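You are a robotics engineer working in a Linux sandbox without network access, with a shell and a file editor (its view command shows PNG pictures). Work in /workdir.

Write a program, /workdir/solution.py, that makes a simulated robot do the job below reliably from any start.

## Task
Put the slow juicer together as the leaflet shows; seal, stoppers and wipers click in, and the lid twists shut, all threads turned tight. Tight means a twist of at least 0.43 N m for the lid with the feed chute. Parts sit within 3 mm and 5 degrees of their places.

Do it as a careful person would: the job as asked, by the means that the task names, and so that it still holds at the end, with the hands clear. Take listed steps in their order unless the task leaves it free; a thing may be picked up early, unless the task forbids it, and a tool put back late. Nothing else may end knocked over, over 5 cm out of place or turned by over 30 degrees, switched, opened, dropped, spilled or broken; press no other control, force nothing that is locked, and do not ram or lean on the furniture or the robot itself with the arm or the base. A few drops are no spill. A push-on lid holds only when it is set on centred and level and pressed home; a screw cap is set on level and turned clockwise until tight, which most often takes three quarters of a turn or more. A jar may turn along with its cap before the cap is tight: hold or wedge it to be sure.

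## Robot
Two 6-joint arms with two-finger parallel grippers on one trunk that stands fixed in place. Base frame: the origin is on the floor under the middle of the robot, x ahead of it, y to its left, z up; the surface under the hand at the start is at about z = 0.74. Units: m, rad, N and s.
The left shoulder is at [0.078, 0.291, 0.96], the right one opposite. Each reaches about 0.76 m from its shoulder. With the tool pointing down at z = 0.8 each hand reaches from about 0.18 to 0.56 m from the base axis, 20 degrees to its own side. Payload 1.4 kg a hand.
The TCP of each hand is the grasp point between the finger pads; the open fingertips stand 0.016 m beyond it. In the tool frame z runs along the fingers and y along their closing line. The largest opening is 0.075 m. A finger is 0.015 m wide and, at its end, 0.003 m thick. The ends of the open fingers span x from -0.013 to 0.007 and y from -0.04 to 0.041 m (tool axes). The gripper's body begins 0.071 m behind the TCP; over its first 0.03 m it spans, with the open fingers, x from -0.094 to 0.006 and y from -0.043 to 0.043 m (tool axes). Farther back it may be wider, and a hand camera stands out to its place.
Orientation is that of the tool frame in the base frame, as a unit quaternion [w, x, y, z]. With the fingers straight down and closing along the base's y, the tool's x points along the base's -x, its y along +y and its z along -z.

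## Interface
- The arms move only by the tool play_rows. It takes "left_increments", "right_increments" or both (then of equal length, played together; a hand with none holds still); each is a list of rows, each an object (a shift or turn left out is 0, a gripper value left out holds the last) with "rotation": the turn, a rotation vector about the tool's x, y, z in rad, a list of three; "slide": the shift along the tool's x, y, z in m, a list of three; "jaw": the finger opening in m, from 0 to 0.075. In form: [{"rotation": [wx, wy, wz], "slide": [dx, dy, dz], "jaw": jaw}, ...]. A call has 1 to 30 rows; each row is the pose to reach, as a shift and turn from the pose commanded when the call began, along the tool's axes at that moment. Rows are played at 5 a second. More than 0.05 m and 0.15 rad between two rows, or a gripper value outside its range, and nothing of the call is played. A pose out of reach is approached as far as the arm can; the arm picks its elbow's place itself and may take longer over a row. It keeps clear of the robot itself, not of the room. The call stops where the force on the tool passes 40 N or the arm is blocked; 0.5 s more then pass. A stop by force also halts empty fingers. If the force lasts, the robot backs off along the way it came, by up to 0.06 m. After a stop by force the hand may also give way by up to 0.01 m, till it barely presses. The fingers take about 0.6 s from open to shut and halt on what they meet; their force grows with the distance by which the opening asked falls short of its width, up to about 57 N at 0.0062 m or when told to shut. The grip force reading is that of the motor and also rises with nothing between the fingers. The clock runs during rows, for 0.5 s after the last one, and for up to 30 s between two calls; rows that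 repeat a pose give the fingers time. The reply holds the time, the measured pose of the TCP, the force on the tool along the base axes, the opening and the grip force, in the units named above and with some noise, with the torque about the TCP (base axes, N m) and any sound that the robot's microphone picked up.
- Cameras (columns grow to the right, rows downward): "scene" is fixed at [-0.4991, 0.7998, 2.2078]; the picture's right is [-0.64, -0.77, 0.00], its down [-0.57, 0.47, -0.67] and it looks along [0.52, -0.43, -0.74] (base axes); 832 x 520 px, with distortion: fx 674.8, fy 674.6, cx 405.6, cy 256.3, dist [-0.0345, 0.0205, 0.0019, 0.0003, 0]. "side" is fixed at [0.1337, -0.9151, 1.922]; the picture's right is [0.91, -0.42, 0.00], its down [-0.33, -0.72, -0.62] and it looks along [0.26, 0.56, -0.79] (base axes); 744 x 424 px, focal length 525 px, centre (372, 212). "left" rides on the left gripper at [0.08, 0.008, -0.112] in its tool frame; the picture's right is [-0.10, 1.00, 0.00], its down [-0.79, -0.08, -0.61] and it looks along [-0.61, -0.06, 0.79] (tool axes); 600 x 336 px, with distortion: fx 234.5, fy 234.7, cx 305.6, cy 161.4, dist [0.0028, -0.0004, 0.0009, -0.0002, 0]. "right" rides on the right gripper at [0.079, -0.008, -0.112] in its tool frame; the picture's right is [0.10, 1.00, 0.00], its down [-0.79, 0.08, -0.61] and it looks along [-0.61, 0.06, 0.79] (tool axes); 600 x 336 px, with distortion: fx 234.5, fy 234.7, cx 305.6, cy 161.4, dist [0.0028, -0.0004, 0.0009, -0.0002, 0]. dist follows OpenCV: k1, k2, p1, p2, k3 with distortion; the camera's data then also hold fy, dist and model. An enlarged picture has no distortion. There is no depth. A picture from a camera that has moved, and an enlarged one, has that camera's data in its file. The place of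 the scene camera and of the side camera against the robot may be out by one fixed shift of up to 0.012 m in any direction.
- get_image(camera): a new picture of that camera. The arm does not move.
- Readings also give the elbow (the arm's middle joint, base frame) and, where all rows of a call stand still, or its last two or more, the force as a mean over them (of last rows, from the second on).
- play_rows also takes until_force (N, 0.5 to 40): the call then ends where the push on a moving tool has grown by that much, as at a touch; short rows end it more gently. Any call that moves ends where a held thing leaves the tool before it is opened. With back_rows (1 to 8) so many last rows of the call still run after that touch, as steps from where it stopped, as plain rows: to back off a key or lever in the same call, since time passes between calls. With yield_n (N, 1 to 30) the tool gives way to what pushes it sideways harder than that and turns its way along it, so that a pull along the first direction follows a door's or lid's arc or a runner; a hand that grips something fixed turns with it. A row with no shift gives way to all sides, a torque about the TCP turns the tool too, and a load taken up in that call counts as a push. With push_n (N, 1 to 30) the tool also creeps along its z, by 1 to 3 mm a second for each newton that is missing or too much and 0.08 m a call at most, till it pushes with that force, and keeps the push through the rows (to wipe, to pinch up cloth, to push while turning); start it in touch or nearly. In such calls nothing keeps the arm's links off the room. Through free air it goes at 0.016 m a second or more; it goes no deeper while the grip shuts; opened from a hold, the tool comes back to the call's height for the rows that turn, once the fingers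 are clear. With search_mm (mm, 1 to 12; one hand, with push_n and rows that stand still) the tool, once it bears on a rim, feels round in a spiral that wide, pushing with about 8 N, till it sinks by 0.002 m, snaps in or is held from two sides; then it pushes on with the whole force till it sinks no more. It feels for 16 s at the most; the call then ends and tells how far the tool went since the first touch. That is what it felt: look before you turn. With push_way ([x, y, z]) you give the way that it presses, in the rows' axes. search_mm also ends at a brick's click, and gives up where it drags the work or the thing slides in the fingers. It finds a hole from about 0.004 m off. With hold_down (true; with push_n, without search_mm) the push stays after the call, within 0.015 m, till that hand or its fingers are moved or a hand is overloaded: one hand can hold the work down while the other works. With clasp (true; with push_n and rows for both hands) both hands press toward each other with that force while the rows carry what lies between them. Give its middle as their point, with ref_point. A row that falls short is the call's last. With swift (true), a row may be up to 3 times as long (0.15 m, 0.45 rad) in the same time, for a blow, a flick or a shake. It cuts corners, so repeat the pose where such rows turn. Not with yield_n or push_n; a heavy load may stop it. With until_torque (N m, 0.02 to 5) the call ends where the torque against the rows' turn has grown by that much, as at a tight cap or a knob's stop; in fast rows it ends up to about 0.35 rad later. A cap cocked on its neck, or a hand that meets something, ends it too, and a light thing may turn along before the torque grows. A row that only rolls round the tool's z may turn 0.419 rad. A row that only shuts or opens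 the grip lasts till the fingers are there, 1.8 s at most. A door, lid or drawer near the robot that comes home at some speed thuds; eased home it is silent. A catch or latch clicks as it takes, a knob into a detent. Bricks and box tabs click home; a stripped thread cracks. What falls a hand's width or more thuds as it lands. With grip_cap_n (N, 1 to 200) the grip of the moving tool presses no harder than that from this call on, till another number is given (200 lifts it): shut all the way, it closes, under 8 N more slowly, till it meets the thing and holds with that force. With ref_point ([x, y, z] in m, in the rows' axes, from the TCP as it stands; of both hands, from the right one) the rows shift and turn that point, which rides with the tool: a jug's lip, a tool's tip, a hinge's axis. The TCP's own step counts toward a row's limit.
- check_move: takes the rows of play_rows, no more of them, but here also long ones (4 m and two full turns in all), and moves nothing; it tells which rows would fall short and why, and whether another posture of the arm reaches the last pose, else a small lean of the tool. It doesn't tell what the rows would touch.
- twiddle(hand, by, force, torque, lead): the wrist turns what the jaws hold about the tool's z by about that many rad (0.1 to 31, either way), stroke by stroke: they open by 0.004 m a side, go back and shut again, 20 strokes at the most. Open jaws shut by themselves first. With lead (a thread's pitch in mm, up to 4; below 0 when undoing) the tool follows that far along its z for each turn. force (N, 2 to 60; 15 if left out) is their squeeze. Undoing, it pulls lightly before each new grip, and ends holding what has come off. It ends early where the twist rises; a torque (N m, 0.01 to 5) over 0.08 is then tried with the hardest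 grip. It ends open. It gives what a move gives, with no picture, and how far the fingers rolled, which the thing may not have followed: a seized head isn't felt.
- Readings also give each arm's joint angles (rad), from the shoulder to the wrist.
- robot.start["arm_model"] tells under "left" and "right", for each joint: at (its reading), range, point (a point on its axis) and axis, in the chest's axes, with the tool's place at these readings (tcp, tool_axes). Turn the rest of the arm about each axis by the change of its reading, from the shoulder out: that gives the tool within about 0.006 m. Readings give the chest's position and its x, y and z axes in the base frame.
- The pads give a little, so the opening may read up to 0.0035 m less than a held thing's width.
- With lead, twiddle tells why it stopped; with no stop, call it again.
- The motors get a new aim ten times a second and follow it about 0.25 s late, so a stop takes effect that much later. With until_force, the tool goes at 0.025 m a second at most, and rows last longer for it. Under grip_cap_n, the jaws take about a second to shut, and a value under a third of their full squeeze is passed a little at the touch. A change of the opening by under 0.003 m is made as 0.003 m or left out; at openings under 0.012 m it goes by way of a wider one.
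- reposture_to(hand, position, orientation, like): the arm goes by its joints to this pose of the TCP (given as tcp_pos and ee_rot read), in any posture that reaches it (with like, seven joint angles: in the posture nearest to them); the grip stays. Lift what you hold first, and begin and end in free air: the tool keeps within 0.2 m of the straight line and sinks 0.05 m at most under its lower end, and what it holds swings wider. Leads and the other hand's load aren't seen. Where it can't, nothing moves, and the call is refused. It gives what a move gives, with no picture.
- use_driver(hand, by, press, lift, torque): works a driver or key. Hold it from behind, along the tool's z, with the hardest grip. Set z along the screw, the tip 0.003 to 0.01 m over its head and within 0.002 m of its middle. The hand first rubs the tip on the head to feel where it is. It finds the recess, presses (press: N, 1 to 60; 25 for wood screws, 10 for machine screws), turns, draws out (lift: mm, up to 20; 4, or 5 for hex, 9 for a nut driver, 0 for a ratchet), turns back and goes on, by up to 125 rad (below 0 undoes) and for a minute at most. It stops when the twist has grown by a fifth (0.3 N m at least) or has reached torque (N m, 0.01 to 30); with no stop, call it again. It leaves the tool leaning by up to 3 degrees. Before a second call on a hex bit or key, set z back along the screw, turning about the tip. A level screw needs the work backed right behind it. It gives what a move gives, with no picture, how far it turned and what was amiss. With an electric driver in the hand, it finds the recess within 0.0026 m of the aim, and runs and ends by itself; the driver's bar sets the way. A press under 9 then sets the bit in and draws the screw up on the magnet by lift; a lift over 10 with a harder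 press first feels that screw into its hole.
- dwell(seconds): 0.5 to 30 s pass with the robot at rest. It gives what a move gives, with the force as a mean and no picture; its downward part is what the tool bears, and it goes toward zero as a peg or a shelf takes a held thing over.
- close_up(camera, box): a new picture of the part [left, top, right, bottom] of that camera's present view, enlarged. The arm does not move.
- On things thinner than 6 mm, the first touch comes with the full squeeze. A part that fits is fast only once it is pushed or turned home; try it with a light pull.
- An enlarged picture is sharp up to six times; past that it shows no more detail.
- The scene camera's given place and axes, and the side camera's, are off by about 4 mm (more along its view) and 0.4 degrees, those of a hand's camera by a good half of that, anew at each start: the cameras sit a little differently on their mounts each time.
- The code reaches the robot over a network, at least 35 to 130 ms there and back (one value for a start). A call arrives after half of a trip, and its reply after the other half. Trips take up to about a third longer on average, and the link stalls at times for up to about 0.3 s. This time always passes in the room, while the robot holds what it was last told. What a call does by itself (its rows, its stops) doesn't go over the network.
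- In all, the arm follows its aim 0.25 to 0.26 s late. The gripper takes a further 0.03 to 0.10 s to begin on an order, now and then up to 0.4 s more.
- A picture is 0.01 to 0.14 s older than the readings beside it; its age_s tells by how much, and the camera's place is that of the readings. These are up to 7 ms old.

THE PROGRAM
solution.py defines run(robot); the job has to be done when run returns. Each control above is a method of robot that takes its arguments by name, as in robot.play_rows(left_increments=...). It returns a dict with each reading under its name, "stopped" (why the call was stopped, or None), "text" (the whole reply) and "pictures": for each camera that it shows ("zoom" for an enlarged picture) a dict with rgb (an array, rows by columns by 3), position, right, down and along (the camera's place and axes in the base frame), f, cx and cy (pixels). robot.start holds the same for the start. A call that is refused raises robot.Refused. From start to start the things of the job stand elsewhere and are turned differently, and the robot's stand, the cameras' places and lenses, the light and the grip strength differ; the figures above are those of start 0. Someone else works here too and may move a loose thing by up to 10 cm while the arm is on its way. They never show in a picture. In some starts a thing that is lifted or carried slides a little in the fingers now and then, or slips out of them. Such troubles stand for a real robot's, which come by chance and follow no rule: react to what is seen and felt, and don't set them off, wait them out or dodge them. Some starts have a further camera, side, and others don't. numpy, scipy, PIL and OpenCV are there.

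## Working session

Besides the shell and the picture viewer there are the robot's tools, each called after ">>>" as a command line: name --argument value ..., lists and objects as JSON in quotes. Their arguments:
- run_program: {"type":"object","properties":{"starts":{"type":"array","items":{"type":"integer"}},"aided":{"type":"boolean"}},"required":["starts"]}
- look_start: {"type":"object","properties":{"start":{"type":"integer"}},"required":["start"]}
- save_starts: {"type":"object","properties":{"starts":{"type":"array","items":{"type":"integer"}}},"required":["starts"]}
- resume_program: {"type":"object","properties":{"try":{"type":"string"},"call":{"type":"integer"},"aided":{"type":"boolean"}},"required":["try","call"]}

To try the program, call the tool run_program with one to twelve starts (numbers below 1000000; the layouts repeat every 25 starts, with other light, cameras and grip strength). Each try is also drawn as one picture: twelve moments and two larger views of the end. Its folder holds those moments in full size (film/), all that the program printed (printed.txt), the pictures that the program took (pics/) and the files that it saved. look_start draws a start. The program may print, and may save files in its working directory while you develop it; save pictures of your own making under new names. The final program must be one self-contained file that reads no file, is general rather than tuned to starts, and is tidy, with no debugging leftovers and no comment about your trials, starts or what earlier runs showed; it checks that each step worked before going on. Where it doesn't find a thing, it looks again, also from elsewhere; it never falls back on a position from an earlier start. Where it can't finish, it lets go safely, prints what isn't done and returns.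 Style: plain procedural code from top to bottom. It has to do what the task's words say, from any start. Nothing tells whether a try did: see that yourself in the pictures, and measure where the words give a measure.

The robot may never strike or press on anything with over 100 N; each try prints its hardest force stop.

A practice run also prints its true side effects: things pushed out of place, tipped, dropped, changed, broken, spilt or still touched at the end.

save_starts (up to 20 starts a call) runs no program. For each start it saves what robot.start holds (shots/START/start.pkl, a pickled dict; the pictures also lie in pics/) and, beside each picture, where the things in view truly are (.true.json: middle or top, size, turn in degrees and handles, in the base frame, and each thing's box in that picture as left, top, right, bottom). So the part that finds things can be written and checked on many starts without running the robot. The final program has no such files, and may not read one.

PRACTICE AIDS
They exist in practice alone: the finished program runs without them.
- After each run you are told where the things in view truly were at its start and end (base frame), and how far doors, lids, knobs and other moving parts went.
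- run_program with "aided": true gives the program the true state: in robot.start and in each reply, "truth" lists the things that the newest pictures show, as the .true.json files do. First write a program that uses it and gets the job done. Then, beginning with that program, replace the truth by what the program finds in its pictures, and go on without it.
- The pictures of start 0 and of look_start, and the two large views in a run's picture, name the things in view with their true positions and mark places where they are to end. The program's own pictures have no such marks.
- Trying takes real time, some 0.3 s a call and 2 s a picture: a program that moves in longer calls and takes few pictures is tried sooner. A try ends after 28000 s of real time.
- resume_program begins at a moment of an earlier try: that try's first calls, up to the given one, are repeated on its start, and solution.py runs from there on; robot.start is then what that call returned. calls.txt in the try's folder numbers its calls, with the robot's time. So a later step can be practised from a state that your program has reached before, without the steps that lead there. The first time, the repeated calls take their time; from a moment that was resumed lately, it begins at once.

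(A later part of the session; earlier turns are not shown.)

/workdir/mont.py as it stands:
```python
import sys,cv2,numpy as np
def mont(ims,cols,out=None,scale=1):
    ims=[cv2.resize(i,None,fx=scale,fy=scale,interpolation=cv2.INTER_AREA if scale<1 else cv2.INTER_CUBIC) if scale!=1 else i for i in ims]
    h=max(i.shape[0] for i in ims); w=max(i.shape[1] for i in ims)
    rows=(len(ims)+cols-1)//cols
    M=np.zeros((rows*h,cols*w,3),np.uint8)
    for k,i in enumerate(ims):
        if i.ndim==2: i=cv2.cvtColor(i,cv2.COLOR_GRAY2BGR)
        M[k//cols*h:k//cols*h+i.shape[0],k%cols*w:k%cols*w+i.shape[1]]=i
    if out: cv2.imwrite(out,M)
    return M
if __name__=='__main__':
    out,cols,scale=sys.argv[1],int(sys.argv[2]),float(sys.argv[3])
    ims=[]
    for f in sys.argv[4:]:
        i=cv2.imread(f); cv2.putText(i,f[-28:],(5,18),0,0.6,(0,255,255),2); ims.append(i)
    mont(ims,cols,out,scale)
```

```bash
cd /workdir && cat src/50_look.py src/55_find.py src/60_hold.py src/65_base.py
```

```text
# ---------------------------------------------------------------- looking

PLAIN = {}    # camera -> its unenlarged picture's size, focal length and centre
MOUNT = {}    # hand -> its camera's place as the robot gives it


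def begin(robot):
    """Set up what is known of the robot and its cameras."""
    LINE.update(robot=robot, reply=robot.start)
    for hand in HANDS:
        arm, read = hand + ' arm', read_pose(robot.start, hand)
        PARENT.update({hand: arm, hand + ' camera': hand})
        PLACE[hand], TRIM[hand], LOAD[hand] = np.eye(4), np.zeros(6), 0.0
        track(hand, joints(hand, read))
        causes = np.diag([0.4 * DEG] * 3 + [2.2 * DEG] * 3 + [3.5 * MM] * 3 + [0.7 * DEG] * 2)
        causes[6, 1:4] = 4.6 * MM / DEG * np.diag(causes)[1:4]
        DOUBT[np.ix_(SLOT[arm], SLOT[arm])] = causes @ causes.T
        MOUNT[hand] = PLACE[hand + ' camera'] = inverse(read) @ camera_pose(robot.start['pictures'][hand])
        loosen(hand + ' camera', 2.3, 0.22)
    for hand in HANDS:
        renew_aim(hand)
    for name, picture in robot.start['pictures'].items():
        camera = name + ' camera' * (name in HANDS)
        if name not in HANDS:
            assume(camera, camera_pose(picture), 9, 0.45)
        PLAIN[camera] = dict(blank_shot(picture, camera), name=name)


def fixed_cameras():
    return [camera for camera in PLAIN if camera not in PARENT]


def enlarge(camera, box):
    picture = LINE['robot'].close_up(camera=PLAIN[camera]['name'], box=[float(edge) for edge in box])['pictures']['zoom']
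    if camera in PARENT:
        hand = PARENT[camera]
        track(hand, joints(hand, camera_pose(picture) @ inverse(MOUNT[hand])))
    return make_shot(picture, camera)


def shoot(camera, points, margin):
    """An enlarged picture of some points and a margin round them, if the camera has them in view."""
    plain = PLAIN[camera]
    pixels, depth = project(plain, points)
    inside = (depth > 0.03) & (np.abs(pixels - plain['size'] / 2) < plain['size'] / 2).all(1)
    if inside.mean() < 0.3:
        return None
    pad = margin * plain['f'] / np.median(depth[inside])
    low, high = pixels[inside].min(0) - pad, pixels[inside].max(0) + pad
    size = plain['size'] * np.clip(((high - low) / plain['size']).max(), 1 / 6, 1)
    corner = np.clip((low + high - size) / 2, 0, plain['size'] - size)
    return enlarge(camera, [*corner, *(corner + size)])


def unsure(name, base=None):
    """The largest standard deviation of a thing's place, as seen from another."""
    return np.sqrt(np.linalg.eigvalsh(doubt_of(name, base, np.eye(3)))[-1])


def shoot_at(camera, name, points=None):
    points = apply(where(name), PARTS[name]['skin']) if points is None else points
    return shoot(camera, points, 5 * MM + 2.5 * unsure(name, camera))


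def squashed(name):
    return name == 'sieve' and PARENT.get(name) in HANDS


def measure(views, least=0.3):
    """Fit the views, leave out those that don't bear their part out, and take over the rest.

    Gives the best support of each part, and None for a part that no picture could show.
    """
    seen = dict.fromkeys(name for _, name in views)
    views = [(shot, name) for shot, name in views
             if shot and not squashed(name) and len(edge_points(shot, name)[0]) >= 12]
    while views:
        result = fit(views)
        good = result['support'] >= min(least, result['support'].max() + (result['support'].max() < least))
        for (_, name), support, kept in zip(views, result['support'], good):
            if not kept or good.all():
                seen[name] = max(seen[name] or 0, support)
        if good.all():
            accept(*result['equations'])
            break
        views = list(itertools.compress(views, good))
    return seen


def look(names, cameras, points=None):
    """Measure parts: each in pictures of its own, or all in pictures of the given points."""
    views = []
    for camera in cameras:
        shot = None if points is None else shoot_at(camera, names[0], points)
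        views += [(shoot_at(camera, name) if points is None else shot, name) for name in names]
    return measure(views)


def see_fingers(hand):
    """Find how the camera sits on the hand from a picture of the open fingers."""
    camera = hand + ' camera'
    measure([(shoot(camera, apply(where(hand), OPEN_HAND['creases'][:, :3]), 8 * MM), hand)])


def view_poses(hand, target, distances):
    """Poses of a hand that put the target in its camera's view above the fingers, and the directions to the camera."""
    mount = PLACE[hand + ' camera']
    axes = np.meshgrid(np.arange(0, 360, 15), np.arange(-10, 61, 14), (-25, 0, 25), (16, 28), distances)
    azimuth, tilt, aside, up, distance = (axis.ravel() for axis in axes)
    rotations = Rotation.from_euler('yz', np.c_[-tilt, azimuth], degrees=True).as_matrix() * [-1, 1, -1]
    rays = unit(np.c_[-np.tan(up * DEG), np.tan(aside * DEG), np.ones(len(up))])
    tools = np.tile(np.eye(4), (len(up), 1, 1))
    tools[:, :3, :3] = rotations
    tools[:, :3, 3] = target - np.einsum('nij,nj->ni', rotations, mount[:3, 3] + rays * distance[:, None])
    return tools, -np.einsum('nij,nj->ni', rotations, rays)


def aim_camera(hand, points, unlike=None, busy=(), distances=(0.26, 0.32), skip=()):
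    """Bring a hand's camera to a free place from which it sees the points, best across a given direction.

    Busy are readings that the other arm is about to have; skip are parts that don't count as hiding.
    """
    mount, worker = PLACE[hand + ' camera'], other(hand)
    tools, ways = view_poses(hand, points.mean(0), distances)
    q, lenses = angles_for(hand, tools), (tools @ mount)[:, :3, 3]
    costs = effort(hand, tools[:, None]) + 0.15 * norm(q - ANGLES[hand]) + 3 * (ways[:, 2] - 0.7) ** 2
    costs += 20 * np.maximum(0.15 - lenses[:, 0], 0) + 10 * np.maximum(0.05 - SIDE[hand] * tools[:, 1, 3], 0)
    if unlike is not None:
        costs += 2 * (ways @ unlike) ** 2
    things, busy = obstacles(), [*busy, WANT[worker]]
    screens = [(part, inverse(m)) for part, m in obstacles(skip) + whole_arm(worker, busy[0])]
    offers = []
    for k in np.argsort(costs)[:300]:
        if np.isinf(costs[k]) or len(offers) > 5 and costs[k] > sorted(offers)[5][0]:
            break
        if apart(hand, [q[k]], busy) > 0.055 and clearance([tools[k]], WIDEST, things) >= FAR:
            hidden = np.max([hides(part, apply(back, points), apply(back, lenses[k])) * (1 - 0.4 * part['clear'])
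                             for part, back in screens], 0)
            offers.append((costs[k] + 4 * hidden.mean(), k))
    for _, k in sorted(offers)[:6]:
        if travel(hand, tools[k], needed=False):
            return True
    return False

# ---------------------------------------------------------------- finding the parts

def best_guess(name, guesses, shots):
    """Try poses of a part, each with its doubt, on some pictures; keep the one that suits best and give its support."""
    results = []
    for m, shift, angle in guesses:
        assume(name, m, shift, angle)
        views = [(shot, name) for shot in shots if len(edge_points(shot, name)[0]) >= 12]
        if views:
            result = fit(views)
            results.append((result['support'].mean(), len(results), result['where'][name]))
    support, _, m = max(results, default=(0, 0, guesses[0][0]))
    assume(name, m, 1.5, 3)
    return support

# ---------------------------------------------------------------- taking hold

SQUEEZE = {'seal': 6, 'juice stopper': 15, 'pulp stopper': 15}
WEIGHTS = {"drum": 2.5, "lid": 1.5, "cup": 1.0, "beaker": 1.0, "auger": 1.0}


def eyes(hand):
    return [hand + ' camera']


def near(name, point, radius):
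    points = apply(where(name), PARTS[name]['skin'])
    return points[norm(points - point) < radius]


def off_target(hand, goal, point=None):
    """How far a point that rides with the hand is from where it would be with the hand at goal."""
    point = where(hand)[:3, 3] if point is None else point
    return apply(goal @ inverse(where(hand)), point) - point


def backed_off(tool, height):
    return shifted(tool, height * way_out(tool))


def reach_for(name, grips, opening):
    """Bring fingers round a part; grips give each hand's pose in the part's frame."""
    def goals(height):
        return {hand: backed_off(where(name) @ grip, height) for hand, grip in grips.items()}

    def inspect():
        return measure([(shoot_at(hand + ' camera', name, near(name, m[:3, 3], 0.125)), name)
                        for hand, m in goals(0).items()])[name] or 0

    def miss(height):
        return max(norm(off_target(hand, m)) for hand, m in goals(height).items())

    before = middle(name)
    for hand, m in goals(0.05).items():
        travel(hand, shifted(m, 0.3 * (len(grips) - 1) * (m[:3, 3] - before) * [1, 1, 0]))
    set_jaws(dict.fromkeys(grips, opening))
    if inspect() < 0.3 or norm(middle(name) - before) > 0.015:
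        raise Setback(f'the {name} is not where it was')
    for _ in range(3):
        settle(goals(0.026))
        inspect()
        print('above',miss(0.026)/MM)
        if miss(0.026) < 2 * MM:
            break
    for _ in range(3):
        settle(goals(0), 0.007)
        print('at',miss(0)/MM)
        if miss(0) < 1.5 * MM:
            break


def withdraw(hands, height=0.045):
    follow({hand: straight(hand, backed_off(tool_at(hand, WANT[hand]), height), 0.009) for hand in hands}, tremble=0.7)


def missing(support):
    return support is not None and support < 0.25


def pick(hand, name, grip, width):
    """Take a part up, and see how it sits in the fingers."""
    reach_for(name, {hand: grip}, width + 2 * SPARE)
    set_jaws({hand: 0.0}, grip_cap_n=SQUEEZE.get(name, 200))
    print('width', width / MM, OPENING[hand] / MM, LINE['reply'][hand + '_gripper_force'])
    if not max(width - 6 * MM, 0.5 * MM) < OPENING[hand] < width + 3 * MM:
        raise Setback(f'the fingers did not get hold of the {name}')
    attach(name, hand)
    loosen(name, (0.8, 2, 0.8), 2.5, where(hand))
    LOAD[hand] = WEIGHTS.get(name, 0.3)
    loosen(hand, 0.3 * LOAD[hand], 0.1 * LOAD[hand])
    glide({hand: shifted(tool_at(hand, WANT[hand]), 0.045 * Z)}, 0.008, tremble=0.5)
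    if missing(look([name], eyes(hand))[name]):
        raise Setback(f'the {name} did not come up with the hand')


def let_go(hand, spare=3 * MM):
    """Open the fingers a little, and leave the part."""
    name = held_by(hand)
    attach(name, None)
    LOAD[hand] = 0.0
    follow({hand: [WANT[hand]] * 4}, jaws={hand: OPENING[hand] + 2 * spare})
    withdraw([hand])


def set_down(hand, name, m):
    """Put a part down at a free place, and see how it has come to rest."""
    travel(hand, shifted(m, 0.04 * Z) @ inverse(PLACE[name]))
    loosen(name, 0.5, 1)
    if missing(look([name], eyes(hand))[name]):
        raise Setback(f'the {name} has left the hand')
    settle({hand: shifted(m, 4 * MM * Z) @ inverse(PLACE[name])})
    glide({hand: shifted(m, -1.5 * MM * Z) @ inverse(PLACE[name])}, 0.0015, tremble=0.5)
    let_go(hand, SPARE)
    assume(name, m, (3, 3, 1), (5, 5, 10))
    look([name], eyes(hand))

# ---------------------------------------------------------------- step 1: the base

BASE_LIFT = 0.016


def base_course():
    """Poses of the base, clear of the parts, from where it stands to the front of the gap between the mats."""
    left, right = (apply(where(hand + ' mat'), [-0.15, -0.155 * SIDE[hand], 0]) for hand in HANDS)
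    ideal = np.array([max(left[0], 0.3), (left[1] + right[1]) / 2 + 0.006, -np.pi / 2])
    step = np.array([0.01, 0.01, 10 * DEG])
    cells = np.moveaxis(np.mgrid[-2:36, -16:17, -27:28], 0, -1) * step
    edge = [(0.155, y) for y in np.arange(-0.4, 0.4, 0.01)]
    for part, m in obstacles(['base', *MATS]):
        points = apply(m, part['skin'])[:, :2]
        edge += list(thin_out(points[ConvexHull(points).vertices], 0.008))
    gaps = np.zeros(cells.shape[:3])
    for k in range(cells.shape[2]):
        local = (np.array(edge) - (ideal + cells[:, :, k])[..., None, :2]) @ turn((ideal + cells[0, 0, k])[2] * Z)[:2, :2]
        gaps[:, :, k] = norm(np.maximum(np.abs(local) - PARTS['base']['box'][1][:2], 0)).min(-1)
    m = where('base')
    start = np.r_[m[:2, 3] - ideal[:2], wrap(heading(m[:3, 0]) - ideal[2])]
    toll = 1 + (0.02 / np.maximum(gaps, MM)) ** 2 + (np.maximum(cells[..., 0] + ideal[0] - 0.42, 0) / 0.07) ** 2
    on_mat = np.maximum(np.abs(cells[..., 1]) - (left[1] - right[1] - 0.354) / 2, 0)
    cost = np.abs(cells) @ [20, 10, 5] + 30 * on_mat + 100 * np.maximum(0.025 - gaps, 0) + 100 * (gaps < 5 * MM)
    moves = np.array([move for move in itertools.product((-1, 0, 1), repeat=3) if any(move)])
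    choice = np.full(cost.shape, -1)
    for _ in range(60):
        padded = np.pad(cost, 1, constant_values=np.inf)
        for k, (a, b, c) in enumerate(moves + 1):
            offer = padded[a:, b:, c:][tuple(map(slice, cost.shape))] + toll * norm(moves[k] * [0.01, 0.01, 0.02])
            choice[offer < cost] = k
            cost = np.minimum(cost, offer)
    cell = np.array(np.unravel_index(np.argmin(norm((cells - start) / step)), cost.shape))
    course = [start, start]
    while choice[tuple(cell)] >= 0:
        cell = cell + moves[choice[tuple(cell)]]
        course.append(cells[tuple(cell)])
    course = np.array(course + [cells[tuple(cell)]] * 2) + ideal
    return np.array([standing([x, y, TABLE], yaw) for x, y, yaw in (course[:-1] + course[1:]) / 2])


def base_grips(course):
    """Grips on opposite points of the rim that follow the course farthest, and how many of its poses that is."""
    grips, things, half = GRIPS['base'], obstacles(), len(HEADINGS) // 2
    tools = dict(zip(HANDS, (grips['tool'], np.roll(grips['tool'], -half, 1))))
    costs = {hand: np.maximum.accumulate(effort(hand, along(course @ tools[hand][:, :, None], Z, [0, 0.06])), -1)
             + 1.5 * grips['tilt'][:, None, None] ** 2 for hand in HANDS}
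    left, right = (np.array([apply(m, HAND_BALLS[:, :3]) for m in tools[hand][:, 0]]) for hand in HANDS)
    gaps = (norm(left[:, None, :, None] - right[:, None]) - HAND_BALLS[:, 3:] - HAND_BALLS[:, 3]).min((2, 3))
    closeness = np.where(gaps > 0.03, 90 * np.maximum(0.045 - gaps, 0), np.inf)[:, :, None, None]
    progress = 0.7 * np.arange(len(course)) + 4 * (np.arange(len(course)) >= len(course) - 2)
    total = costs['left'][:, None] + costs['right'] + closeness - progress
    for _ in range(300):
        i, j, k, last = np.unravel_index(np.argmin(total), total.shape)
        if np.isinf(total[i, j, k, last]):
            break
        chosen = {'left': tools['left'][i, k], 'right': tools['right'][j, k]}
        if clearance([where('base') @ chosen['left']], 0.015, things) < 0.5 * MM:
            total[i, :, k] = np.inf
        elif clearance([where('base') @ chosen['right']], 0.015, things) < 0.5 * MM:
            total[:, j, k] = np.inf
        elif allowed({hand: [aim_for(hand, angles_for(hand, m @ shifted(grip, -0.1 * grip[:3, 3] * [1, 1, 0])), -load)
                             for m in course[[0, last // 2, last]] for load in (0, 15)] for hand, grip in chosen.items()}):
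            print('grips',gaps[i,j],grips['tilt'][[i,j]]/DEG)
            return chosen, last + 1
        else:
            total[max(i - 4, 0):i + 5, max(j - 4, 0):j + 5, k, max(last - 2, 0):] = np.inf
    raise Setback('the two hands find no hold on the base')


def carry_base(course):
    """Lift the base a little with both hands, lead it along the course, and set it down."""
    grips = {hand: inverse(where('base')) @ where(hand) for hand in HANDS}

    def lead(poses, height, **options):
        ways = {hand: list(angles_for(hand, pose(None, height * Z) @ np.array(poses) @ grips[hand])) for hand in HANDS}
        if not follow(ways, **options):
            raise Setback('the hands were stopped with the base')

    def heights(m):
        return np.array([(where(hand) - m @ grips[hand])[2, 3] for hand in HANDS])

    def bear(m):
        for _ in range(6):
            lead([m], BASE_LIFT, calm=True)
            short = BASE_LIFT - heights(m)
            print('bear',short/MM,LOAD)
            if np.abs(short).max() < 4 * MM:
                return
            for hand, lack in zip(HANDS, short):
                LOAD[hand] = min(LOAD[hand] + 250 * lack, 22)

    start = where('base')
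    course = [shifted(m, (start[2, 3] - TABLE) * Z) for m in course]
    for hand in HANDS:
        LOAD[hand] = 12.5
    bear(start)
    fine = [between(a, b, share) for a, b in zip([start] + course, course) for share in (0.5, 1)]
    for first in range(0, len(fine), 12):
        lead(fine[first:first + 12], BASE_LIFT, tremble=0.7)
        print('carry',heights(fine[first:first + 12][-1])/MM,[off_target(h,shifted(fine[first:first + 12][-1],BASE_LIFT*Z)@grips[h])/MM for h in HANDS])
    lead([shifted(course[-1], height * Z) for height in np.linspace(BASE_LIFT, -0.008, 8)], 0, tremble=0.7)
    for share in (0.5, 0):
        for hand in HANDS:
            LOAD[hand] *= share
        lead(course[-1:], 0)
    put('base', between(*(where(hand) @ inverse(grips[hand]) for hand in HANDS), 0.5))
    loosen('base', (3, 3, 2), (1, 1, 2))


def place_base():
    set_jaws(dict.fromkeys(HANDS, 0.015))
    for _ in range(6):
        course = base_course()
        if len(course) < 6:
            return
        grips, count = base_grips(course)
        print('stroke',count,len(course),course[count-1][:2,3],heading(course[count-1][:3,0])/DEG)
        reach_for('base', grips, 0.015)
        set_jaws(dict.fromkeys(HANDS, 0.0), grip_cap_n=200)
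        carry_base(course[:count])
        set_jaws(dict.fromkeys(HANDS, 0.015))
        withdraw(HANDS)
        look(['base'], fixed_cameras() + eyes('left') + eyes('right'))
```

```bash
cd /workdir && cat src/70_seat.py src/75_press.py src/80_twist.py dev/harness.py dev/m4.py dev/mock.py build.sh mk.sh lg.sh
```

```text
# ---------------------------------------------------------------- setting a part in its place

RISE = {'seal': 1.5, 'juice stopper': 1.5, 'pulp stopper': 1.5, 'wiper 1': 1.5, 'wiper 2': 1.5, 'lid': 4}


def on_seat(name):
    return inverse(seat_of(name)) @ where(name)


def height_of(name):
    """How far the highest point of a part's foot is above its seat."""
    points = PARTS[name]['skin']
    return apply(on_seat(name), points[points[:, 2] < 0.5 * MM])[:, 2].max()


def over_seat(name, yaw, height, aside=0.0):
    """The pose of the hand that holds a part at some height above its seat."""
    return shifted(seat_of(name) @ standing(height * Z, yaw), aside) @ inverse(PLACE[name])


def watch(hand, name, tools):
    """Bring a hand's camera to where it sees a seat from another side than the working hand at these poses."""
    worker = other(hand)
    top, gate, _ = way_in(name)
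    points = apply(seat_of(name), np.vstack([thin_out(PARTS[name]['skin'], 0.015) + height * Z for height in (gate, top)]))
    ray = unit(apply(tools[0], PLACE[worker + ' camera'][:3, 3]) - points.mean(0))
    if not aim_camera(hand, points, ray, [angles_for(worker, tool) for tool in tools]):
        go_home(hand)


def look_in(name, cameras):
    """Measure a part together with what it goes on."""
    parent = SEATS[name][0]
    mouth = apply(seat_of(name), way_in(name)[1] * Z)
    points = np.vstack([apply(where(name), PARTS[name]['skin']), near(parent, mouth, 0.04), mouth])
    return look([name, parent], cameras, points)[name]


def peck(hand, name, yaw, start, end, aside):
    """Come down from one height to another with a light push, shaking so that an edge can slip in."""
    count = int((start - end) / (4 * MM)) + 2
    heights = np.r_[start, start, np.linspace(start, end, count), [end] * 5]
    way = angles_for(hand, np.array([over_seat(name, yaw, height, aside) for height in heights]))
    if not follow({hand: list(way)}, tremble=0.7, down=[0] * (count + 2) + [0.7, 1.4, 2]):
        raise Setback(f'the {name} met something')
    print('  peck', (aside / MM)[:2], 'h', round(height_of(name) / MM, 1), 'off', on_seat(name)[:2, 3] / MM, 'rot', turn_of(on_seat(name) @ standing(None, -yaw)) / DEG)
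    return height_of(name)


def insert(hand, name, yaw):
    top, gate, low = way_in(name)
    cameras = eyes(hand) + eyes(other(hand))
    travel(hand, over_seat(name, yaw, top + 0.012))
    watch(other(hand), name, [over_seat(name, yaw, height) for height in (gate, low, top + 0.03)])
    loosen(name, 0.5, 1)
    if missing(look_in(name, cameras + fixed_cameras())):
        raise Setback(f'the {name} has left the hand')
    drift = np.zeros(3)
    for k in range(30):
        if k % 5 == 0:
            for _ in range(2):
                settle({hand: over_seat(name, yaw, gate + 3 * MM)})
                loosen(name, 0.15, 0.3)
                look_in(name, cameras)
                print('  gate h', round(height_of(name) / MM, 1), 'off', on_seat(name)[:2, 3] / MM, 'rot', turn_of(on_seat(name) @ standing(None, -yaw)) / DEG, 'sd', unsure(name, SEATS[name][0]) / MM)
                if norm(on_seat(name)[:2, 3]) < 1.2 * MM:
                    break
        spot = 0.35 * MM * np.sqrt(max(k - 1, 0)) * flat(2.4 * k)
        aside = spot - drift
        height = peck(hand, name, yaw, gate + 3 * MM, gate - MM, aside)
        drift = drift + 0.5 * ((where(name) - seat_of(name))[:3, 3] - spot) * [1, 1, 0]
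        if low + 1.5 * MM <= height < gate - 2 * MM:
            height = peck(hand, name, yaw, height, low, aside)
            gate = min(gate, height + MM)
        if height < low + 1.5 * MM:
            return
    raise Setback(f'the {name} does not go in')


def seated(name, rise=0.0):
    """Whether a part is seen to be in its seat, or by no more than rise above it."""
    m = on_seat(name)
    return norm(m[:2, 3]) < 3.5 * MM and -3.5 * MM < m[2, 3] < 3 * MM + rise and m[2, 2] > np.cos(4.5 * DEG)


def take_as_seated(name, rise=0.0):
    attach(name, SEATS[name][0])
    assume(name, seat_of(name) @ standing(rise * Z, heading(on_seat(name)[:3, 0])), 0.4, (0.4, 0.4, 1.5))


def fit_part(name):
    for _ in range(4):
        move = next_move(name)
        hand, grip, goal = move['hand'], move['grip'], move['goal']
        print('PART', name, hand, 'seat', move['seat'], 'tilts', np.array([angle_between(-Z, (m @ grip)[:3, 2]) // DEG for m in (where(name), goal)]), goal[:3, 3], goal[:3, 2])
        if move['seat']:
            break
        pick(hand, name, grip, move['width'])
        set_down(hand, name, goal)
        go_home(hand)
    else:
        raise Setback(f'the {name} does not come to lie well')
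    yaw = heading((inverse(seat_of(name)) @ goal)[:3, 0])
    pick(hand, name, grip, move['width'])
    insert(hand, name, yaw)
    let_go(hand)
    rise = RISE.get(name, 0) * MM
    put(name, shifted(where(name), -max(on_seat(name)[2, 3] - rise, 0) * Z))
    attach(name, SEATS[name][0])
    loosen(name, (1, 1, 2), 1.5)
    support = look_in(name, eyes(hand) + eyes(other(hand)))
    print('SET', name, on_seat(name)[:3, 3] / MM, turn_of(on_seat(name) @ standing(None, -yaw)) / DEG, support, seated(name, rise))
    if seated(name, rise) and name not in RISE:
        take_as_seated(name)
    go_home(hand, other(hand))

# ---------------------------------------------------------------- clicking parts home

HARDEST = 32


def choose_touch(name, hands):
    """The best way to press on a part with the fingertips: cost, hand, and its pose in the part's frame."""
    touches, things = TOUCHES[name], obstacles([name])
    tools = where(name) @ touches['tool']
    offers = []
    for hand in hands:
        costs = effort(hand, along(tools, Z, [-0.005, 0.04])) + 4 * (touches['tilt'][:, None] - 5 * DEG) ** 2
        costs = np.where(touches['valid'], costs + 0.1 * angles_for(hand, tools)[..., 5] ** 2, np.inf)
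        offers += [(cost, hand, index) for index, cost in np.ndenumerate(costs) if cost < np.inf]
    for cost, hand, index in sorted(offers):
        home = shifted(tools[index], -on_seat(name)[2, 3] * Z)
        if (slack(aim_for(hand, angles_for(hand, home), HARDEST)) > 0.03
                and clearance(along(home, Z, [0, 0.02]), touches['width'][0], things).min() > MM):
            return hand, touches['tool'][index]
    raise Setback(f'no hand can press on the {name}')


def press(jobs):
    """Press parts home with the fingertips; jobs give each hand's part and its pose in that part's frame."""
    def goals(height):
        return {hand: shifted(where(name) @ touch, height * Z) for hand, (name, touch) in jobs.items()}

    def push(low, high, rest):
        forces = np.r_[np.linspace(low, high, int(abs(high - low) / 2.5) + 2), [high] * rest]
        if not follow({hand: [q] * len(forces) for hand, q in spots.items()}, down=forces):
            raise Setback('the press was stopped')
        print('  push', high, {h: (off_target(h, m) / MM, LINE['reply'][h + '_ft_force']) for h, m in goals(0).items()})

    set_jaws({hand: TOUCHES[name]['width'][0] for hand, (name, _) in jobs.items()}, grip_cap_n=200)
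    for hand, goal in goals(0.03).items():
        travel(hand, goal)
    for _ in range(4):
        settle(goals(5 * MM))
        for hand, (name, _) in jobs.items():
            look_in(name, eyes(hand) + eyes(other(hand)) * (len(jobs) == 1))
        if max(norm(off_target(hand, m)[:2]) for hand, m in goals(0).items()) < 1.8 * MM:
            break
    glide(goals(0), 0.002, tremble=0.7)
    spots = {hand: WANT[hand] for hand in jobs}
    push(0, 3, 1)
    last = 3
    first = len(HEARD)
    for force in (8, 12, 16, 20, 24, 28, HARDEST):
        push(last, force, 2)
        last = force
        if ''.join(HEARD[first:]).count('snap') >= len(jobs):
            break
    push(last, 3, 1)
    withdraw(list(jobs), 0.03)
    for hand, (name, _) in jobs.items():
        loosen(name, (0.7, 0.7, 3), 1.5)
        look_in(name, eyes('left') + eyes('right'))
        print('PRESSED', name, on_seat(name)[:3, 3] / MM, turn_of(on_seat(name)) / DEG)
        if seated(name):
            take_as_seated(name)
    go_home(*sorted(HANDS, key=lambda hand: hand not in jobs))


def click(names):
    hands = [HANDS] if len(names) == 1 else [[hand] for hand in HANDS]
    names = sorted(names, key=lambda name: -middle(name)[1])
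    jobs = {}
    for name, choice in zip(names, hands):
        hand, touch = choose_touch(name, choice)
        jobs[hand] = name, touch
    print('CLICK', {h: (n, (where(n) @ t)[:3, 2]) for h, (n, t) in jobs.items()})
    if len(jobs) == 1:
        watch(other(hand), name, [shifted(where(name) @ touch, height * Z) for height in (0, 0.04, -0.06)])
    press(jobs)

# ---------------------------------------------------------------- twisting the lid shut

TWIST = 0.75
STEP = 5 * DEG


def best_stroke():
    """The grip on the lid's chute that can turn it farthest: the hand, its pose in the lid's frame, and the angle."""
    grips, things, m = GRIPS['lid'], obstacles(['lid']), where('lid')
    costs = grip_costs('lid', m, 0.01)
    runs = np.stack([np.roll(costs, k, -1) for k in range(13)], -1)
    scores = np.maximum.accumulate(runs, -1) - 0.2 * np.arange(13)
    for hand, kind, k, count in zip(*np.unravel_index(np.argsort(scores, None)[:200], scores.shape)):
        tools = m @ grips['tool'][kind, k - np.arange(count + 1)]
        if (count > 1 and np.abs(np.diff(angles_for(HANDS[hand], tools), axis=0)).max() < 0.5
                and clearance(tools, WIDEST, things).min() > 5 * MM):
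            return HANDS[hand], grips['tool'][kind, k], count * 10 * DEG
    raise Setback('no hand can turn the lid')


def stroke(hand, span):
    """Turn the held lid clockwise by span, in steps too small to strain it. Tells whether it has become tight."""
    start, axis = where(hand), where('lid')[:3, 3]

    def lead(ahead, twist):
        """Aim ahead of where the lid stands; gives how far it followed."""
        before = -turn_of(where(hand) @ inverse(start))[2]
        goal = shifted(turned(start, -(before + ahead) * Z, axis), (where(hand) - start)[2, 3] * Z)
        if not follow({hand: [angles_for(hand, goal)] * 2}, tremble=0.7, down=[4], twist=twist):
            raise Setback('the hand was stopped at the lid')
        w = np.linalg.solve(jacobian(hand, ANGLES[hand]).T, STIFFNESS * (AIM[hand] - TRIM[hand] - ANGLES[hand]))
        print('  turn', round(-turn_of(where(hand) @ inverse(start))[2] / DEG, 1), 'z', round((where(hand) - start)[2, 3] / MM, 1), 'w', w[[0, 1, 2, 5]], 'M', LINE['reply'][hand + '_moment'][2], twist)
        return -turn_of(where(hand) @ inverse(start))[2] - before

    done, stalls = lead(0, 0), 0
    while done < span - STEP and stalls < 4:
        gain = lead(0, TWIST) if stalls else lead(STEP, 0)
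        done += gain
        stalls = stalls + 1 if gain < (0.6 if stalls else 1.5) * DEG else int(stalls > 0 and gain < 2 * DEG)
    lead(0, 0)
    return stalls == 4


def twist_lid():
    hand, grip, span = best_stroke()
    print('STROKE', hand, span / DEG, (where('lid') @ grip)[:3, 2])
    reach_for('lid', {hand: grip}, 0.065)
    for _ in range(12):
        set_jaws({hand: 0.0}, grip_cap_n=200)
        print('width', OPENING[hand] / MM)
        tight = stroke(hand, span)
        set_jaws({hand: WIDEST})
        loosen('lid', (0.3, 0.3, 1), 0.5)
        look_in('lid', eyes(hand) + fixed_cameras())
        print('LID', tight, on_seat('lid')[:3, 3] / MM, turn_of(on_seat('lid')) / DEG)
        if tight:
            break
        turned_by = -turn_of(where(hand) @ inverse(where('lid') @ grip))[2]
        follow({hand: [angles_for(hand, turned(where('lid') @ grip, -angle * Z, where('lid')[:3, 3]))
                       for angle in np.linspace(turned_by, 0, int(turned_by / 0.07) + 2)]}, tremble=0.5)
        settle({hand: where('lid') @ grip})
    withdraw([hand], 0.05)
    go_home(hand)

# ================= dev harness
import os,sys,time,json,pickle,re,glob,traceback,builtins
np.set_printoptions(precision=2, suppress=True, linewidth=220)
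cv2.setNumThreads(1)
sys.path.insert(0,'/workdir')
_s=open('/workdir/dev/env.py').read(); exec(_s[_s.index('NAMES='):])
from tools_truth import truth as _truth
_m=re.search(r'start(\d+)',os.getcwd()); START=int(_m.group(1)) if _m else 0
_log=open('log.txt','a',buffering=1); N={'call':0,'ov':0,'t':0}; _T0=time.time()
def print(*a): builtins.print(f"[{N['call']} {N['t']:.0f}]",*a,file=_log)
class Spy:
    def __init__(s,r): s.r=r; s.start=r.start; s.Refused=r.Refused
    def __getattr__(s,n):
        def f(**k):
            r=getattr(s.r,n)(**k); N['call']+=1; N['t']=r.get('t',N['t'])
            x=[(a,b) for a,b in r.items() if not a.startswith(('left_','right_','chest')) and a not in('t','text','truth','pictures','stopped') and 'joints allow' not in a]
            if n not in('close_up','check_move') and (r.get('stopped') or x): print('  !!',n,r.get('stopped'),str(x)[:300])
            if n=='check_move' and 'would' in r['text']: print('  check:',r['text'][:130])
            if 'truth' in r: N['truth']=r['truth']
            return r
        return f
_measure=measure
def measure(views,*a,**k):
    b={n:where(n) for _,n in views}; r=_measure(views,*a,**k); names=list(dict.fromkeys(n for _,n in views))
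    shots=list({id(s):s for s,_ in views if s}.values())
    if DRAW and shots:
        os.makedirs('views',exist_ok=True)
        pickle.dump(dict(where={n:where(n) for n in PLACE},support=r,shots=[dict(camera=s['camera'],f=s['f'],centre=s['centre'],size=s['size'],jpg=cv2.imencode('.jpg',s['rgb'][...,::-1],[1,97,cv2.IMWRITE_JPEG_SAMPLING_FACTOR,cv2.IMWRITE_JPEG_SAMPLING_FACTOR_444])[1],names=[n for x,n in views if x is s]) for s in shots],
            state={k:dict(globals()[k]) for k in('PLACE','PARENT','ANGLES','OPENING','OFFSETS')}),open(f"views/{N['ov']+1:03d}.pkl",'wb'))
        N['ov']+=1; os.makedirs('ov',exist_ok=True)
        ims=[draw(s,[n for x,n in views if x is s],size=400,label=f"{N['ov']} {s['camera']}") for s in shots[:4]]
        cv2.imwrite(f"ov/{N['ov']:03d}.jpg",np.hstack(ims))
    print(f"  ov{N['ov']}",','.join(s['camera'][:2] for s in shots),' '.join(f"{n}:{r[n]:.2f}"+(f"{((middle(n)-apply(b[n],pivot(n)))/MM).round(1)}" if len(names)<4 else '') for n in names if r[n] is not None))
    return r
DRAW=True
STATE=['PLACE','PARENT','OFFSETS','ANGLES','OPENING','AIM','WANT','TRIM','LOAD','ADRIFT','PLAIN','MOUNT']
def checkpoint(tag):
    call('dwell',seconds=0.5); os.makedirs('/workdir/ck',exist_ok=True); dump(tag,f"/workdir/ck/{START}_{N['t']:.1f}_{os.path.basename(os.getcwd())[:3]}.pkl"); print('CHECKPOINT',tag,'call',N['call'])
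def dump(tag,f):
    d={k:globals()[k] for k in STATE if k!='PLAIN'}; d['PLAIN']={c:{a:b for a,b in p.items() if a!='robot'} for c,p in PLAIN.items()}
    d['DOUBT']={(a,b):DOUBT[np.ix_(SLOT[a],SLOT[b])] for a in SLOT for b in SLOT}; d['N']={k:v for k,v in N.items() if k!='truth'}; d['tag']=tag; d['reply']={k:v for k,v in LINE['reply'].items() if k not in('pictures','truth')}
    pickle.dump(d,open(f,'wb'))
def restore(robot):
    r=robot.start; fs=glob.glob(f'/workdir/ck/{START}_*.pkl'); fs=sorted(fs,key=lambda f:abs(float(f.split('_')[-2])-r['t']))[:8]; ds=[pickle.load(open(f,'rb')) for f in fs]
    d=min(ds,key=lambda d:sum(norm(np.subtract(d['reply'][h+'_tcp_pos'],r[h+'_tcp_pos'])) for h in HANDS)+0.002*abs(d['reply']['t']-r['t']))
    for k in STATE:
        if k in d: globals()[k].clear(); globals()[k].update(d[k])
    for (a,b),v in d['DOUBT'].items():
        if a in SLOT and b in SLOT: DOUBT[np.ix_(SLOT[a],SLOT[b])]=v
    for h in HANDS: LOAD.setdefault(h,0.0)
    if 'left mat' not in PLACE: dev_mats()
    N.update(d['N']); LINE.update(robot=robot,reply=r); print('RESTORED',d['tag'],d['reply']['t'],r['t'],[np.subtract(d['reply'][h+'_tcp_pos'],r[h+'_tcp_pos'])/MM for h in HANDS]); return d['tag']
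def dev_mats():
    tr=_truth(START%25); w=min([t for t in tr if t['name']=='silicone wiper'],key=lambda t:t['centre'][1]); b=[t for t in tr if 'brush' in t['name']][0]
    for n,t,a,o in(('left mat',w,90,(167,116)),('right mat',b,0,(171,-68))): assume(n,standing([*t['centre'][:2],TABLE],(t['yaw']+a)*DEG)@pose(None,[o[0]*MM,o[1]*MM,0]),(3,3,0.3),(0.1,0.1,1))
def truth_init():
    tr=_truth(START%25); T=truth_poses(tr); tilt={NAMES.get(t['name']):t['tilt'] for t in tr}
    f=f'/workdir/dev/al{START%25}.pkl'
    for t in tr:
        n=NAMES.get(t['name'])
        if n in LIE_DOWN and t['tilt']>50 and globals().get('MOCK'): T[n]=(n,t)
    if os.path.exists(f) and not globals().get('MOCK'):
        for n,m in pickle.load(open(f,'rb'))['place'].items():
            if n in PARTS and (n=='lid' or tilt.get(n)): T[n]=m
    dev_mats()
    if 'lid' not in T: T['lid']=resting('lid',np.eye(3),apply(where('right mat'),[0.2,0.11,0]))
    for n,m in T.items():
        if type(m) is tuple: T[n]=resting(n,turn(np.random.default_rng(START+int(os.environ.get('SEED',0))).uniform(0,6.28)*Z)@turn(m[1]['tilt']*DEG*Y),np.array(m[1]['centre']))
    for n,m in T.items(): assume(n,m,(4,4,3 if tilt.get(n) else 1),(6,6,3) if tilt.get(n) or n=='lid' else (0.7,0.7,3))
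def tool_pose(hand,x,y,z,az,tilt): return pose(turn(SIDE[hand]*az*DEG*Z)@turn(-tilt*DEG*Y)@np.diag([-1.,1,-1]),[x,SIDE[hand]*y,z])
def dev_survey():
    for h in HANDS: see_fingers(h)
    names=[n for n in PARTS if n in PLACE]
    look(['base'],fixed_cameras())
    for k,p in enumerate([(0.27,0.36,0.98,0,-8),(0.47,0.40,0.97,10,14),(0.30,0.17,1.02,-35,10),(0.27,0.45,1.04,5,25)]):
        follow({h:in_steps(h,[WANT[h],joints(h,tool_pose(h,*p))]) for h in HANDS})
        for h in HANDS:
            shots=[enlarge(h+' camera',b) for b in([10,0,310,168],[290,0,590,168])]
            measure([(s,n) for n in names for s in shots])
    print('offsets',[OFFSETS[h]/np.r_[[DEG]*6,[MM]*3,DEG,DEG] for h in HANDS])
def guard(f):
    def run(robot):
        try: f(Spy(robot))
        except Exception: traceback.print_exc(file=_log); dump('fail','fail.pkl'); builtins.print('FAILED',traceback.format_exc().strip().split(chr(10))[-1][:150])
        print('END real',round(time.time()-_T0),'cpu',round(time.process_time()))
    return run
def calib_views(names,count,dist=(0.2,0.26,0.32)):
    rng=np.random.default_rng(1)
    for h in HANDS:
        travel(other(h),tool_pose(other(h),0.3,0.45,1.0,20,10)); seen=[]
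        for k in range(count):
            n=names[k%len(names)]; tools,ways=view_poses(h,middle(n)+0.02*Z*(n=='base'),dist); q=angles_for(h,tools)
            c=np.minimum(effort(h,tools[:,None]),np.inf)*0.1+0.03*norm(q-ANGLES[h])+rng.random(len(q))*0.1+((tools@PLACE[h+' camera'])[:,0,3]<0.13)*9
            if seen: c-=np.min([norm(ways-w) for w in seen],0)
            for i in np.argsort(c)[:200]:
                if clearance([tools[i]],WIDEST,obstacles()).min()>0.019 and travel(h,tools[i],False): break
            seen.append(ways[i]); call('dwell',seconds=0.5); loosen(h,0.5,0.15)
            look(names,eyes(h))
        go_home(h)
def dev_lying(name,hand):
    p=middle(name); p[2]=0.755; aim_camera(hand,p[None]+np.zeros((2,1)),distances=(0.2,),skip=[name]); shots=[shoot(c,p[None],0.03) for c in eyes(hand)+fixed_cameras()]
    t=rest_tilts(name)[1]; s=best_guess(name,[(resting(name,turn(a*DEG*Z)@turn(t*Y),p),4,12) for a in range(0,360,30)],shots[:1])
    print('lying',s,where(name)[:3,2]); measure([(x,name) for x in shots])
def dev_reseat():
    if not N.get('v2') and 'drum' in PARENT:
        N['v2']=1; PLACE['base']=shifted(PLACE['base'],0.0015*Z); loosen('base',1,0.2)
        for n in SEATS:
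            if n in PARENT: m=on_seat(n); assume(n,seat_of(n)@standing(0.0015*Z*('stopper' in n),heading(m[:3,0])),0.5,0.4)
ORDER=['brush','cup','beaker','sieve','drum','seal','C:seal','juice stopper','pulp stopper','C:juice stopper,pulp stopper','frame','wiper 1','C:wiper 1','wiper 2','C:wiper 2','strainer','auger','lid','T','funnel','pusher']
@guard
def run(robot):
    if robot.start['t']>0: tag=restore(robot); dev_reseat()
    else:
        begin(robot); truth_init(); dev_survey(); checkpoint('survey'); tag='survey'
    if tag=='juice stopper' and START==1: dev_lying('pulp stopper','left')
    if tag=='survey': place_base(); checkpoint('base'); tag='base'
    for name in ORDER[ORDER.index(tag)+1 if tag in ORDER else 0:]:
        twist_lid() if name=='T' else click(name[2:].split(',')) if name[:2]=='C:' else fit_part(name)
        checkpoint(name)
        if name==UNTIL and not globals().get('MOCK'): break
UNTIL='T'
"""python3 dev/mock.py starts...: runs solution.py (dev build) against a perfect kinematic robot, no pictures."""
import sys,os,pickle,time
os.environ['OMP_NUM_THREADS']=os.environ['OPENBLAS_NUM_THREADS']='1'
import numpy as np
for st in sys.argv[1:]:
    d=f'/tmp/mock/000_start{st}'; os.makedirs(d,exist_ok=True); os.chdir(d)
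    if os.path.exists('log.txt'): os.remove('log.txt')
    G={'MOCK':True}; exec(compile(open('/workdir/solution.py').read(),'solution.py','exec'),G)
    class Rob:
        class Refused(Exception): pass
        def __init__(s):
            s.start=pickle.load(open(f'/workdir/shots/{st}/start.pkl','rb')); s.m={h:G['read_pose'](s.start,h) for h in G['HANDS']}; s.jaw=dict.fromkeys(s.m,0.075); s.t=0; s.calls=0
        def reply(s):
            r={'stopped':None,'t':s.t,'text':''}; s.calls+=1
            for h,m in s.m.items():
                q=G['joints'](h,m)
                if h in G['LOAD']:
                    for _ in range(3): q=G['joints'](h,m)-(G['aim_for'](h,q)-q-G['TRIM'][h])
                m=G['links'](h,getattr(s,'true',{}).get(h,q))[-1]
                r.update({h+'_tcp_pos':m[:3,3].tolist(),h+'_ee_rot':np.roll(G['Rotation'].from_matrix(m[:3,:3]).as_quat(),1).tolist(),h+'_opening':max(s.jaw[h],G.get('WIDTH',{}).get(h,0)-0.001),h+'_joint angles':[0]*7,h+'_ft_force':[0,0,0],h+'_moment':[0,0,0],h+'_gripper_force':0})
            return r
        def play_rows(s,**k):
            for h in s.m:
                rows=k.get(h+'_increments')
                if not rows: continue
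                assert len(rows)<=30; prev=np.eye(4)
                for row in rows:
                    m=G['pose'](G['turn'](row['rotation']),row['slide']); dp=np.linalg.norm(m[:3,3]-prev[:3,3]); da=np.linalg.norm(G['turn_of'](G['inverse'](prev)@m)); prev=m
                    assert dp<=0.05 and da<=0.15,(dp,da)
                    if G['slack'](G['joints'](h,s.m[h]@m))<0: G['print']('  !! LIMIT',h,np.degrees(G['joints'](h,s.m[h]@m)))
                    s.jaw[h]=row.get('jaw',s.jaw[h])
                s.m[h]=s.m[h]@m; n=len(rows)
            s.t+=0.2*n+0.6; return s.reply()
        def reposture_to(s,hand,position,orientation,like):
            s.m[hand]=G['pose'](G['Rotation'].from_quat(np.roll(orientation,-1)).as_matrix(),position); s.t+=1; return s.reply()
        def check_move(s,**k): s.calls+=1; return {'text':''}
        def dwell(s,seconds): s.t+=seconds; return s.reply()
    def enlarge(camera,box):
        p=G['PLAIN'][camera]; k=p['size'][0]/(box[2]-box[0]); return dict(camera=camera,f=p['f']*k,centre=(p['centre']-box[:2])*k,size=p['size'],robot=G['robot_in_view'](camera))
    def measure(views,*a,**k):
        out=dict.fromkeys(n for _,n in views); txt=[]
        for sh,n in views:
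            c=len(G['edge_points'](sh,n)[0]) if sh else 0
            if c>=12: out[n]=0.7
            txt.append(f"{sh['camera'][:2] if sh else '--'}:{n}:{c}")
        G['DOUBT'][:]*=0.2
        if len(txt)<14: G['print']('  look',' '.join(txt))
        return out
    G['WIDTH']={}; _pick=G['pick']; _lg=G['let_go']; _pk=G['peck']
    def pick(hand,name,grip,width): G['WIDTH'][hand]=width; return _pick(hand,name,grip,width)
    def let_go(hand,*a):
        n=G['held_by'](hand); _lg(hand,*a); G['WIDTH'][hand]=0
        if np.linalg.norm(G['on_seat'](n)[:2,3])<0.015: m=G['on_seat'](n); G['put'](n,G['seat_of'](n)@G['standing'](None,G['heading'](m[:3,0])))
    def peck(hand,name,yaw,start,end,aside): _pk(hand,name,yaw,start,end,aside); G['follow']({hand:[G['WANT'][hand]]}); return end-0.002
    _play=G['follow']
    def follow(ways,*a,**k):
        r=_play(ways,*a,**k)
        if 'down' in k: G['LINE']['robot'].true={h:w[-1] for h,w in ways.items()}; G['call']('dwell',seconds=0); G['LINE']['robot'].true={}
        return r
    G.update(follow=follow,pick=pick,let_go=let_go,peck=peck)
    G.update(enlarge=enlarge,measure=measure,checkpoint=lambda tag:G['print']('CHECKPOINT',tag))
    r=Rob(); t=time.time(); G['run'](r); print(st,'sim',round(r.t),'calls',r.calls,'cpu',round(time.time()-t),'limit',open('log.txt').read().count('LIMIT'))
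#!/bin/sh
cd /workdir
if [ -n "$1" ]; then cat src/*.py dev/harness.py dev/$1.py > solution.py; else cat src/*.py > solution.py; fi
python3 -m py_compile solution.py
#!/bin/sh
# mk.sh starts... : mock in two processes
cd /workdir; a=""; b=""; i=0; for s in "$@"; do if [ $((i%2)) = 0 ]; then a="$a $s"; else b="$b $s"; fi; i=$((i+1)); done
python3 dev/mock.py $a > /tmp/m1.txt 2>&1 & python3 dev/mock.py $b > /tmp/m2.txt 2>&1; wait; cat /tmp/m1.txt /tmp/m2.txt | tr '\n' '|' | sed 's/FAILED Setback://g; s/limit 0|/\n/g'
#!/bin/sh
# lg.sh run n width [exclude-regex] : last n log lines without traceback bodies
grep -v '^  File\|^    \|^Traceback' /workdir/runs/$1/log.txt | grep -v "${4:-settle\|\] above\|\] at }" | sed 's/approached as far as the arm can//; s/  */ /g; s/\[ /[/g; s/ \]/]/g; s/\(\.[0-9][0-9]\)[0-9]*/\1/g' | tail -${2:-20} | cut -c1-${3:-200}
```

```bash
cd /workdir && sed -i "s/^UNTIL='T'/UNTIL='pusher'/" dev/m4.py && ./build.sh m4 && cat dev/off.py dev/env.py tools_truth.py
```

```text
"""exec this: loads src + a checkpoint offline. load(ckfile)"""
import glob,pickle,os,sys,time; sys.path.insert(0,"/workdir")
os.environ['OMP_NUM_THREADS']=os.environ['OPENBLAS_NUM_THREADS']='1'
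for f in sorted(glob.glob('/workdir/src/*.py')): exec(open(f).read())
np.set_printoptions(precision=2, suppress=True, linewidth=200)
def load(f):
    d=pickle.load(open(f,'rb'))
    for k in ['PLACE','PARENT','OFFSETS','ANGLES','OPENING','AIM','WANT','TRIM','LOAD','ADRIFT','PLAIN','MOUNT']:
        if k in d: globals()[k].clear(); globals()[k].update(d[k])
    for h in HANDS: LOAD.setdefault(h,0.)
    for (a,b),v in d['DOUBT'].items():
        if a in SLOT and b in SLOT: DOUBT[np.ix_(SLOT[a],SLOT[b])]=v
    return d
from mont import mont
_s=open('/workdir/dev/env.py').read(); exec(_s[_s.index('NAMES='):])
def view(f):
    """restore the state of a saved look; gives its shots"""
    d=pickle.load(open(f,'rb'))
    for k,v in d['state'].items(): globals()[k].clear(); globals()[k].update(v)
    out=[]
    for s in d['shots']:
        sh=make_shot(dict(rgb=cv2.imdecode(s['jpg'],1)[...,::-1].copy(),f=s['f'],cx=s['centre'][0],cy=s['centre'][1]),s['camera']); sh['names']=s['names']; out.append(sh)
    return out,d['support']
import pickle,sys,time,json,os
sys.path.insert(0,'/workdir')
from mont import mont
for f in('00_head','10_solids','25_robot','30_fit'): exec(open(f'/workdir/src/{f}.py').read())
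np.set_printoptions(precision=3, suppress=True, linewidth=200)
exec(open('/workdir/dev/params.py').read())
if os.path.exists('/workdir/dev/P.json'): P.update(json.load(open('/workdir/dev/P.json')))
PARTS=build(P); PIXEL_ORIGIN=0.0
NAMES={'juicer motor base':'base','juice beaker':'beaker','foam sieve':'sieve','pulp cup':'cup','cleaning brush':'brush','juicing drum':'drum','wiper frame':'frame','steel strainer':'strainer','auger':'auger','feed funnel':'funnel','food pusher':'pusher','shaft seal':'seal','juice stopper':'juice stopper','pulp stopper':'pulp stopper','lid':'lid'}
def campose(p):
    R=np.array([p['right'],p['down'],p['along']]).T; u,s,v=np.linalg.svd(R); return pose(u@v,p['position'])
def truth_poses(tr):
    out={}; w=0
    for t in tr:
        n=NAMES.get(t['name'])
        if n is None: w+=1; n=f'wiper {w}'
        c=np.array(t['centre']); R=turn(Z*t['yaw']*DEG); mid=np.array([0,0,t['size'][2]/2])
        if n=='brush': R=R@np.array([[0,-1,0],[0,0,-1],[1,0,0.]]); mid=np.array([0.004,0,0.0625])
        if n=='base': mid[1]=0.003
        if n=='drum': mid[1]=0.005
        if n=='lid': mid[2]=0.032
        out[n]=pose(R,c-R@mid)
    return out
def draw(shot,names,crop=True,size=450,label='',raw=False):
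    im=shot['rgb'][...,::-1].copy(); pts=[]
    for n in names:
        s=scan(shot,n,0.002)
        if s: pts.append((s['pixels'],match(s,0)[3]))
    if not pts: return np.zeros((size,size,3),np.uint8)
    a=np.vstack([p for p,w in pts]); c=(a.min(0)+a.max(0))/2; r=(a.max(0)-a.min(0)).max()/2*1.12+6
    if not crop: c=shot['size']/2; r=c.max()
    k=size/(2*r); A=np.array([[k,0,size/2-k*c[0]],[0,k,size/2-k*c[1]]]); im=cv2.warpAffine(im,A,(size,size),flags=cv2.INTER_CUBIC)
    for p,w in [] if raw else pts:
        for q,x in zip(p@A[:,:2].T+A[:,2],w): cv2.circle(im,(int(q[0]*16),int(q[1]*16)),17,(255,255,0) if x>0.3 else (0,0,255),-1,cv2.LINE_AA,4)
    if sh_flip(shot): im=im[::-1,::-1].copy()
    cv2.putText(im,label,(4,14),0,0.5,(255,0,255),2); return im
def rd(r,h): q=r[h+'_ee_rot']; return pose(Rotation.from_quat([*q[1:],q[0]]).as_matrix(),r[h+'_tcp_pos'])
def saveP(): json.dump(P,open('/workdir/dev/P.json','w'))
def add_robot(sh,r,campose_,own=None):
    for h in HANDS:
        M=rd(r,h); mine=h==own
        sol=hand_solids(M,r[h+'_opening'])+([] if mine else [(LENS,M)]+arm_solids(h,joints(h,M)[0]))
        sh['robot']+=[(p,np.linalg.inv(m)@campose_,0.001 if mine else 0.012) for p,m in sol]
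def sh_flip(shot): return where(shot['camera'])[2,1]>0
import json,glob,collections,sys
def truth(s):
    d={}
    for cam in ['scene','side','left','right']:
        try: t=json.load(open(f'/workdir/shots/{s}/pics/000_{cam}.true.json'))['things']
        except FileNotFoundError: continue
        for x in t:
            d[(x['name'],tuple(x['centre']))]=x
    return list(d.values())
if __name__=='__main__':
    by=collections.defaultdict(list)
    for s in range(20):
        for x in truth(s): by[x['name']].append((s,x))
    for n,l in by.items():
        print(n, l[0][1]['size'], set(tuple(x['size']) for s,x in l))
        print('   '+' | '.join(f"{s}:{x['centre'][0]:.3f},{x['centre'][1]:.3f},{x['centre'][2]:.3f} {x['yaw']:.0f}"+(f" T{x['tilt']}" if x['tilt'] else '') for s,x in l))
```

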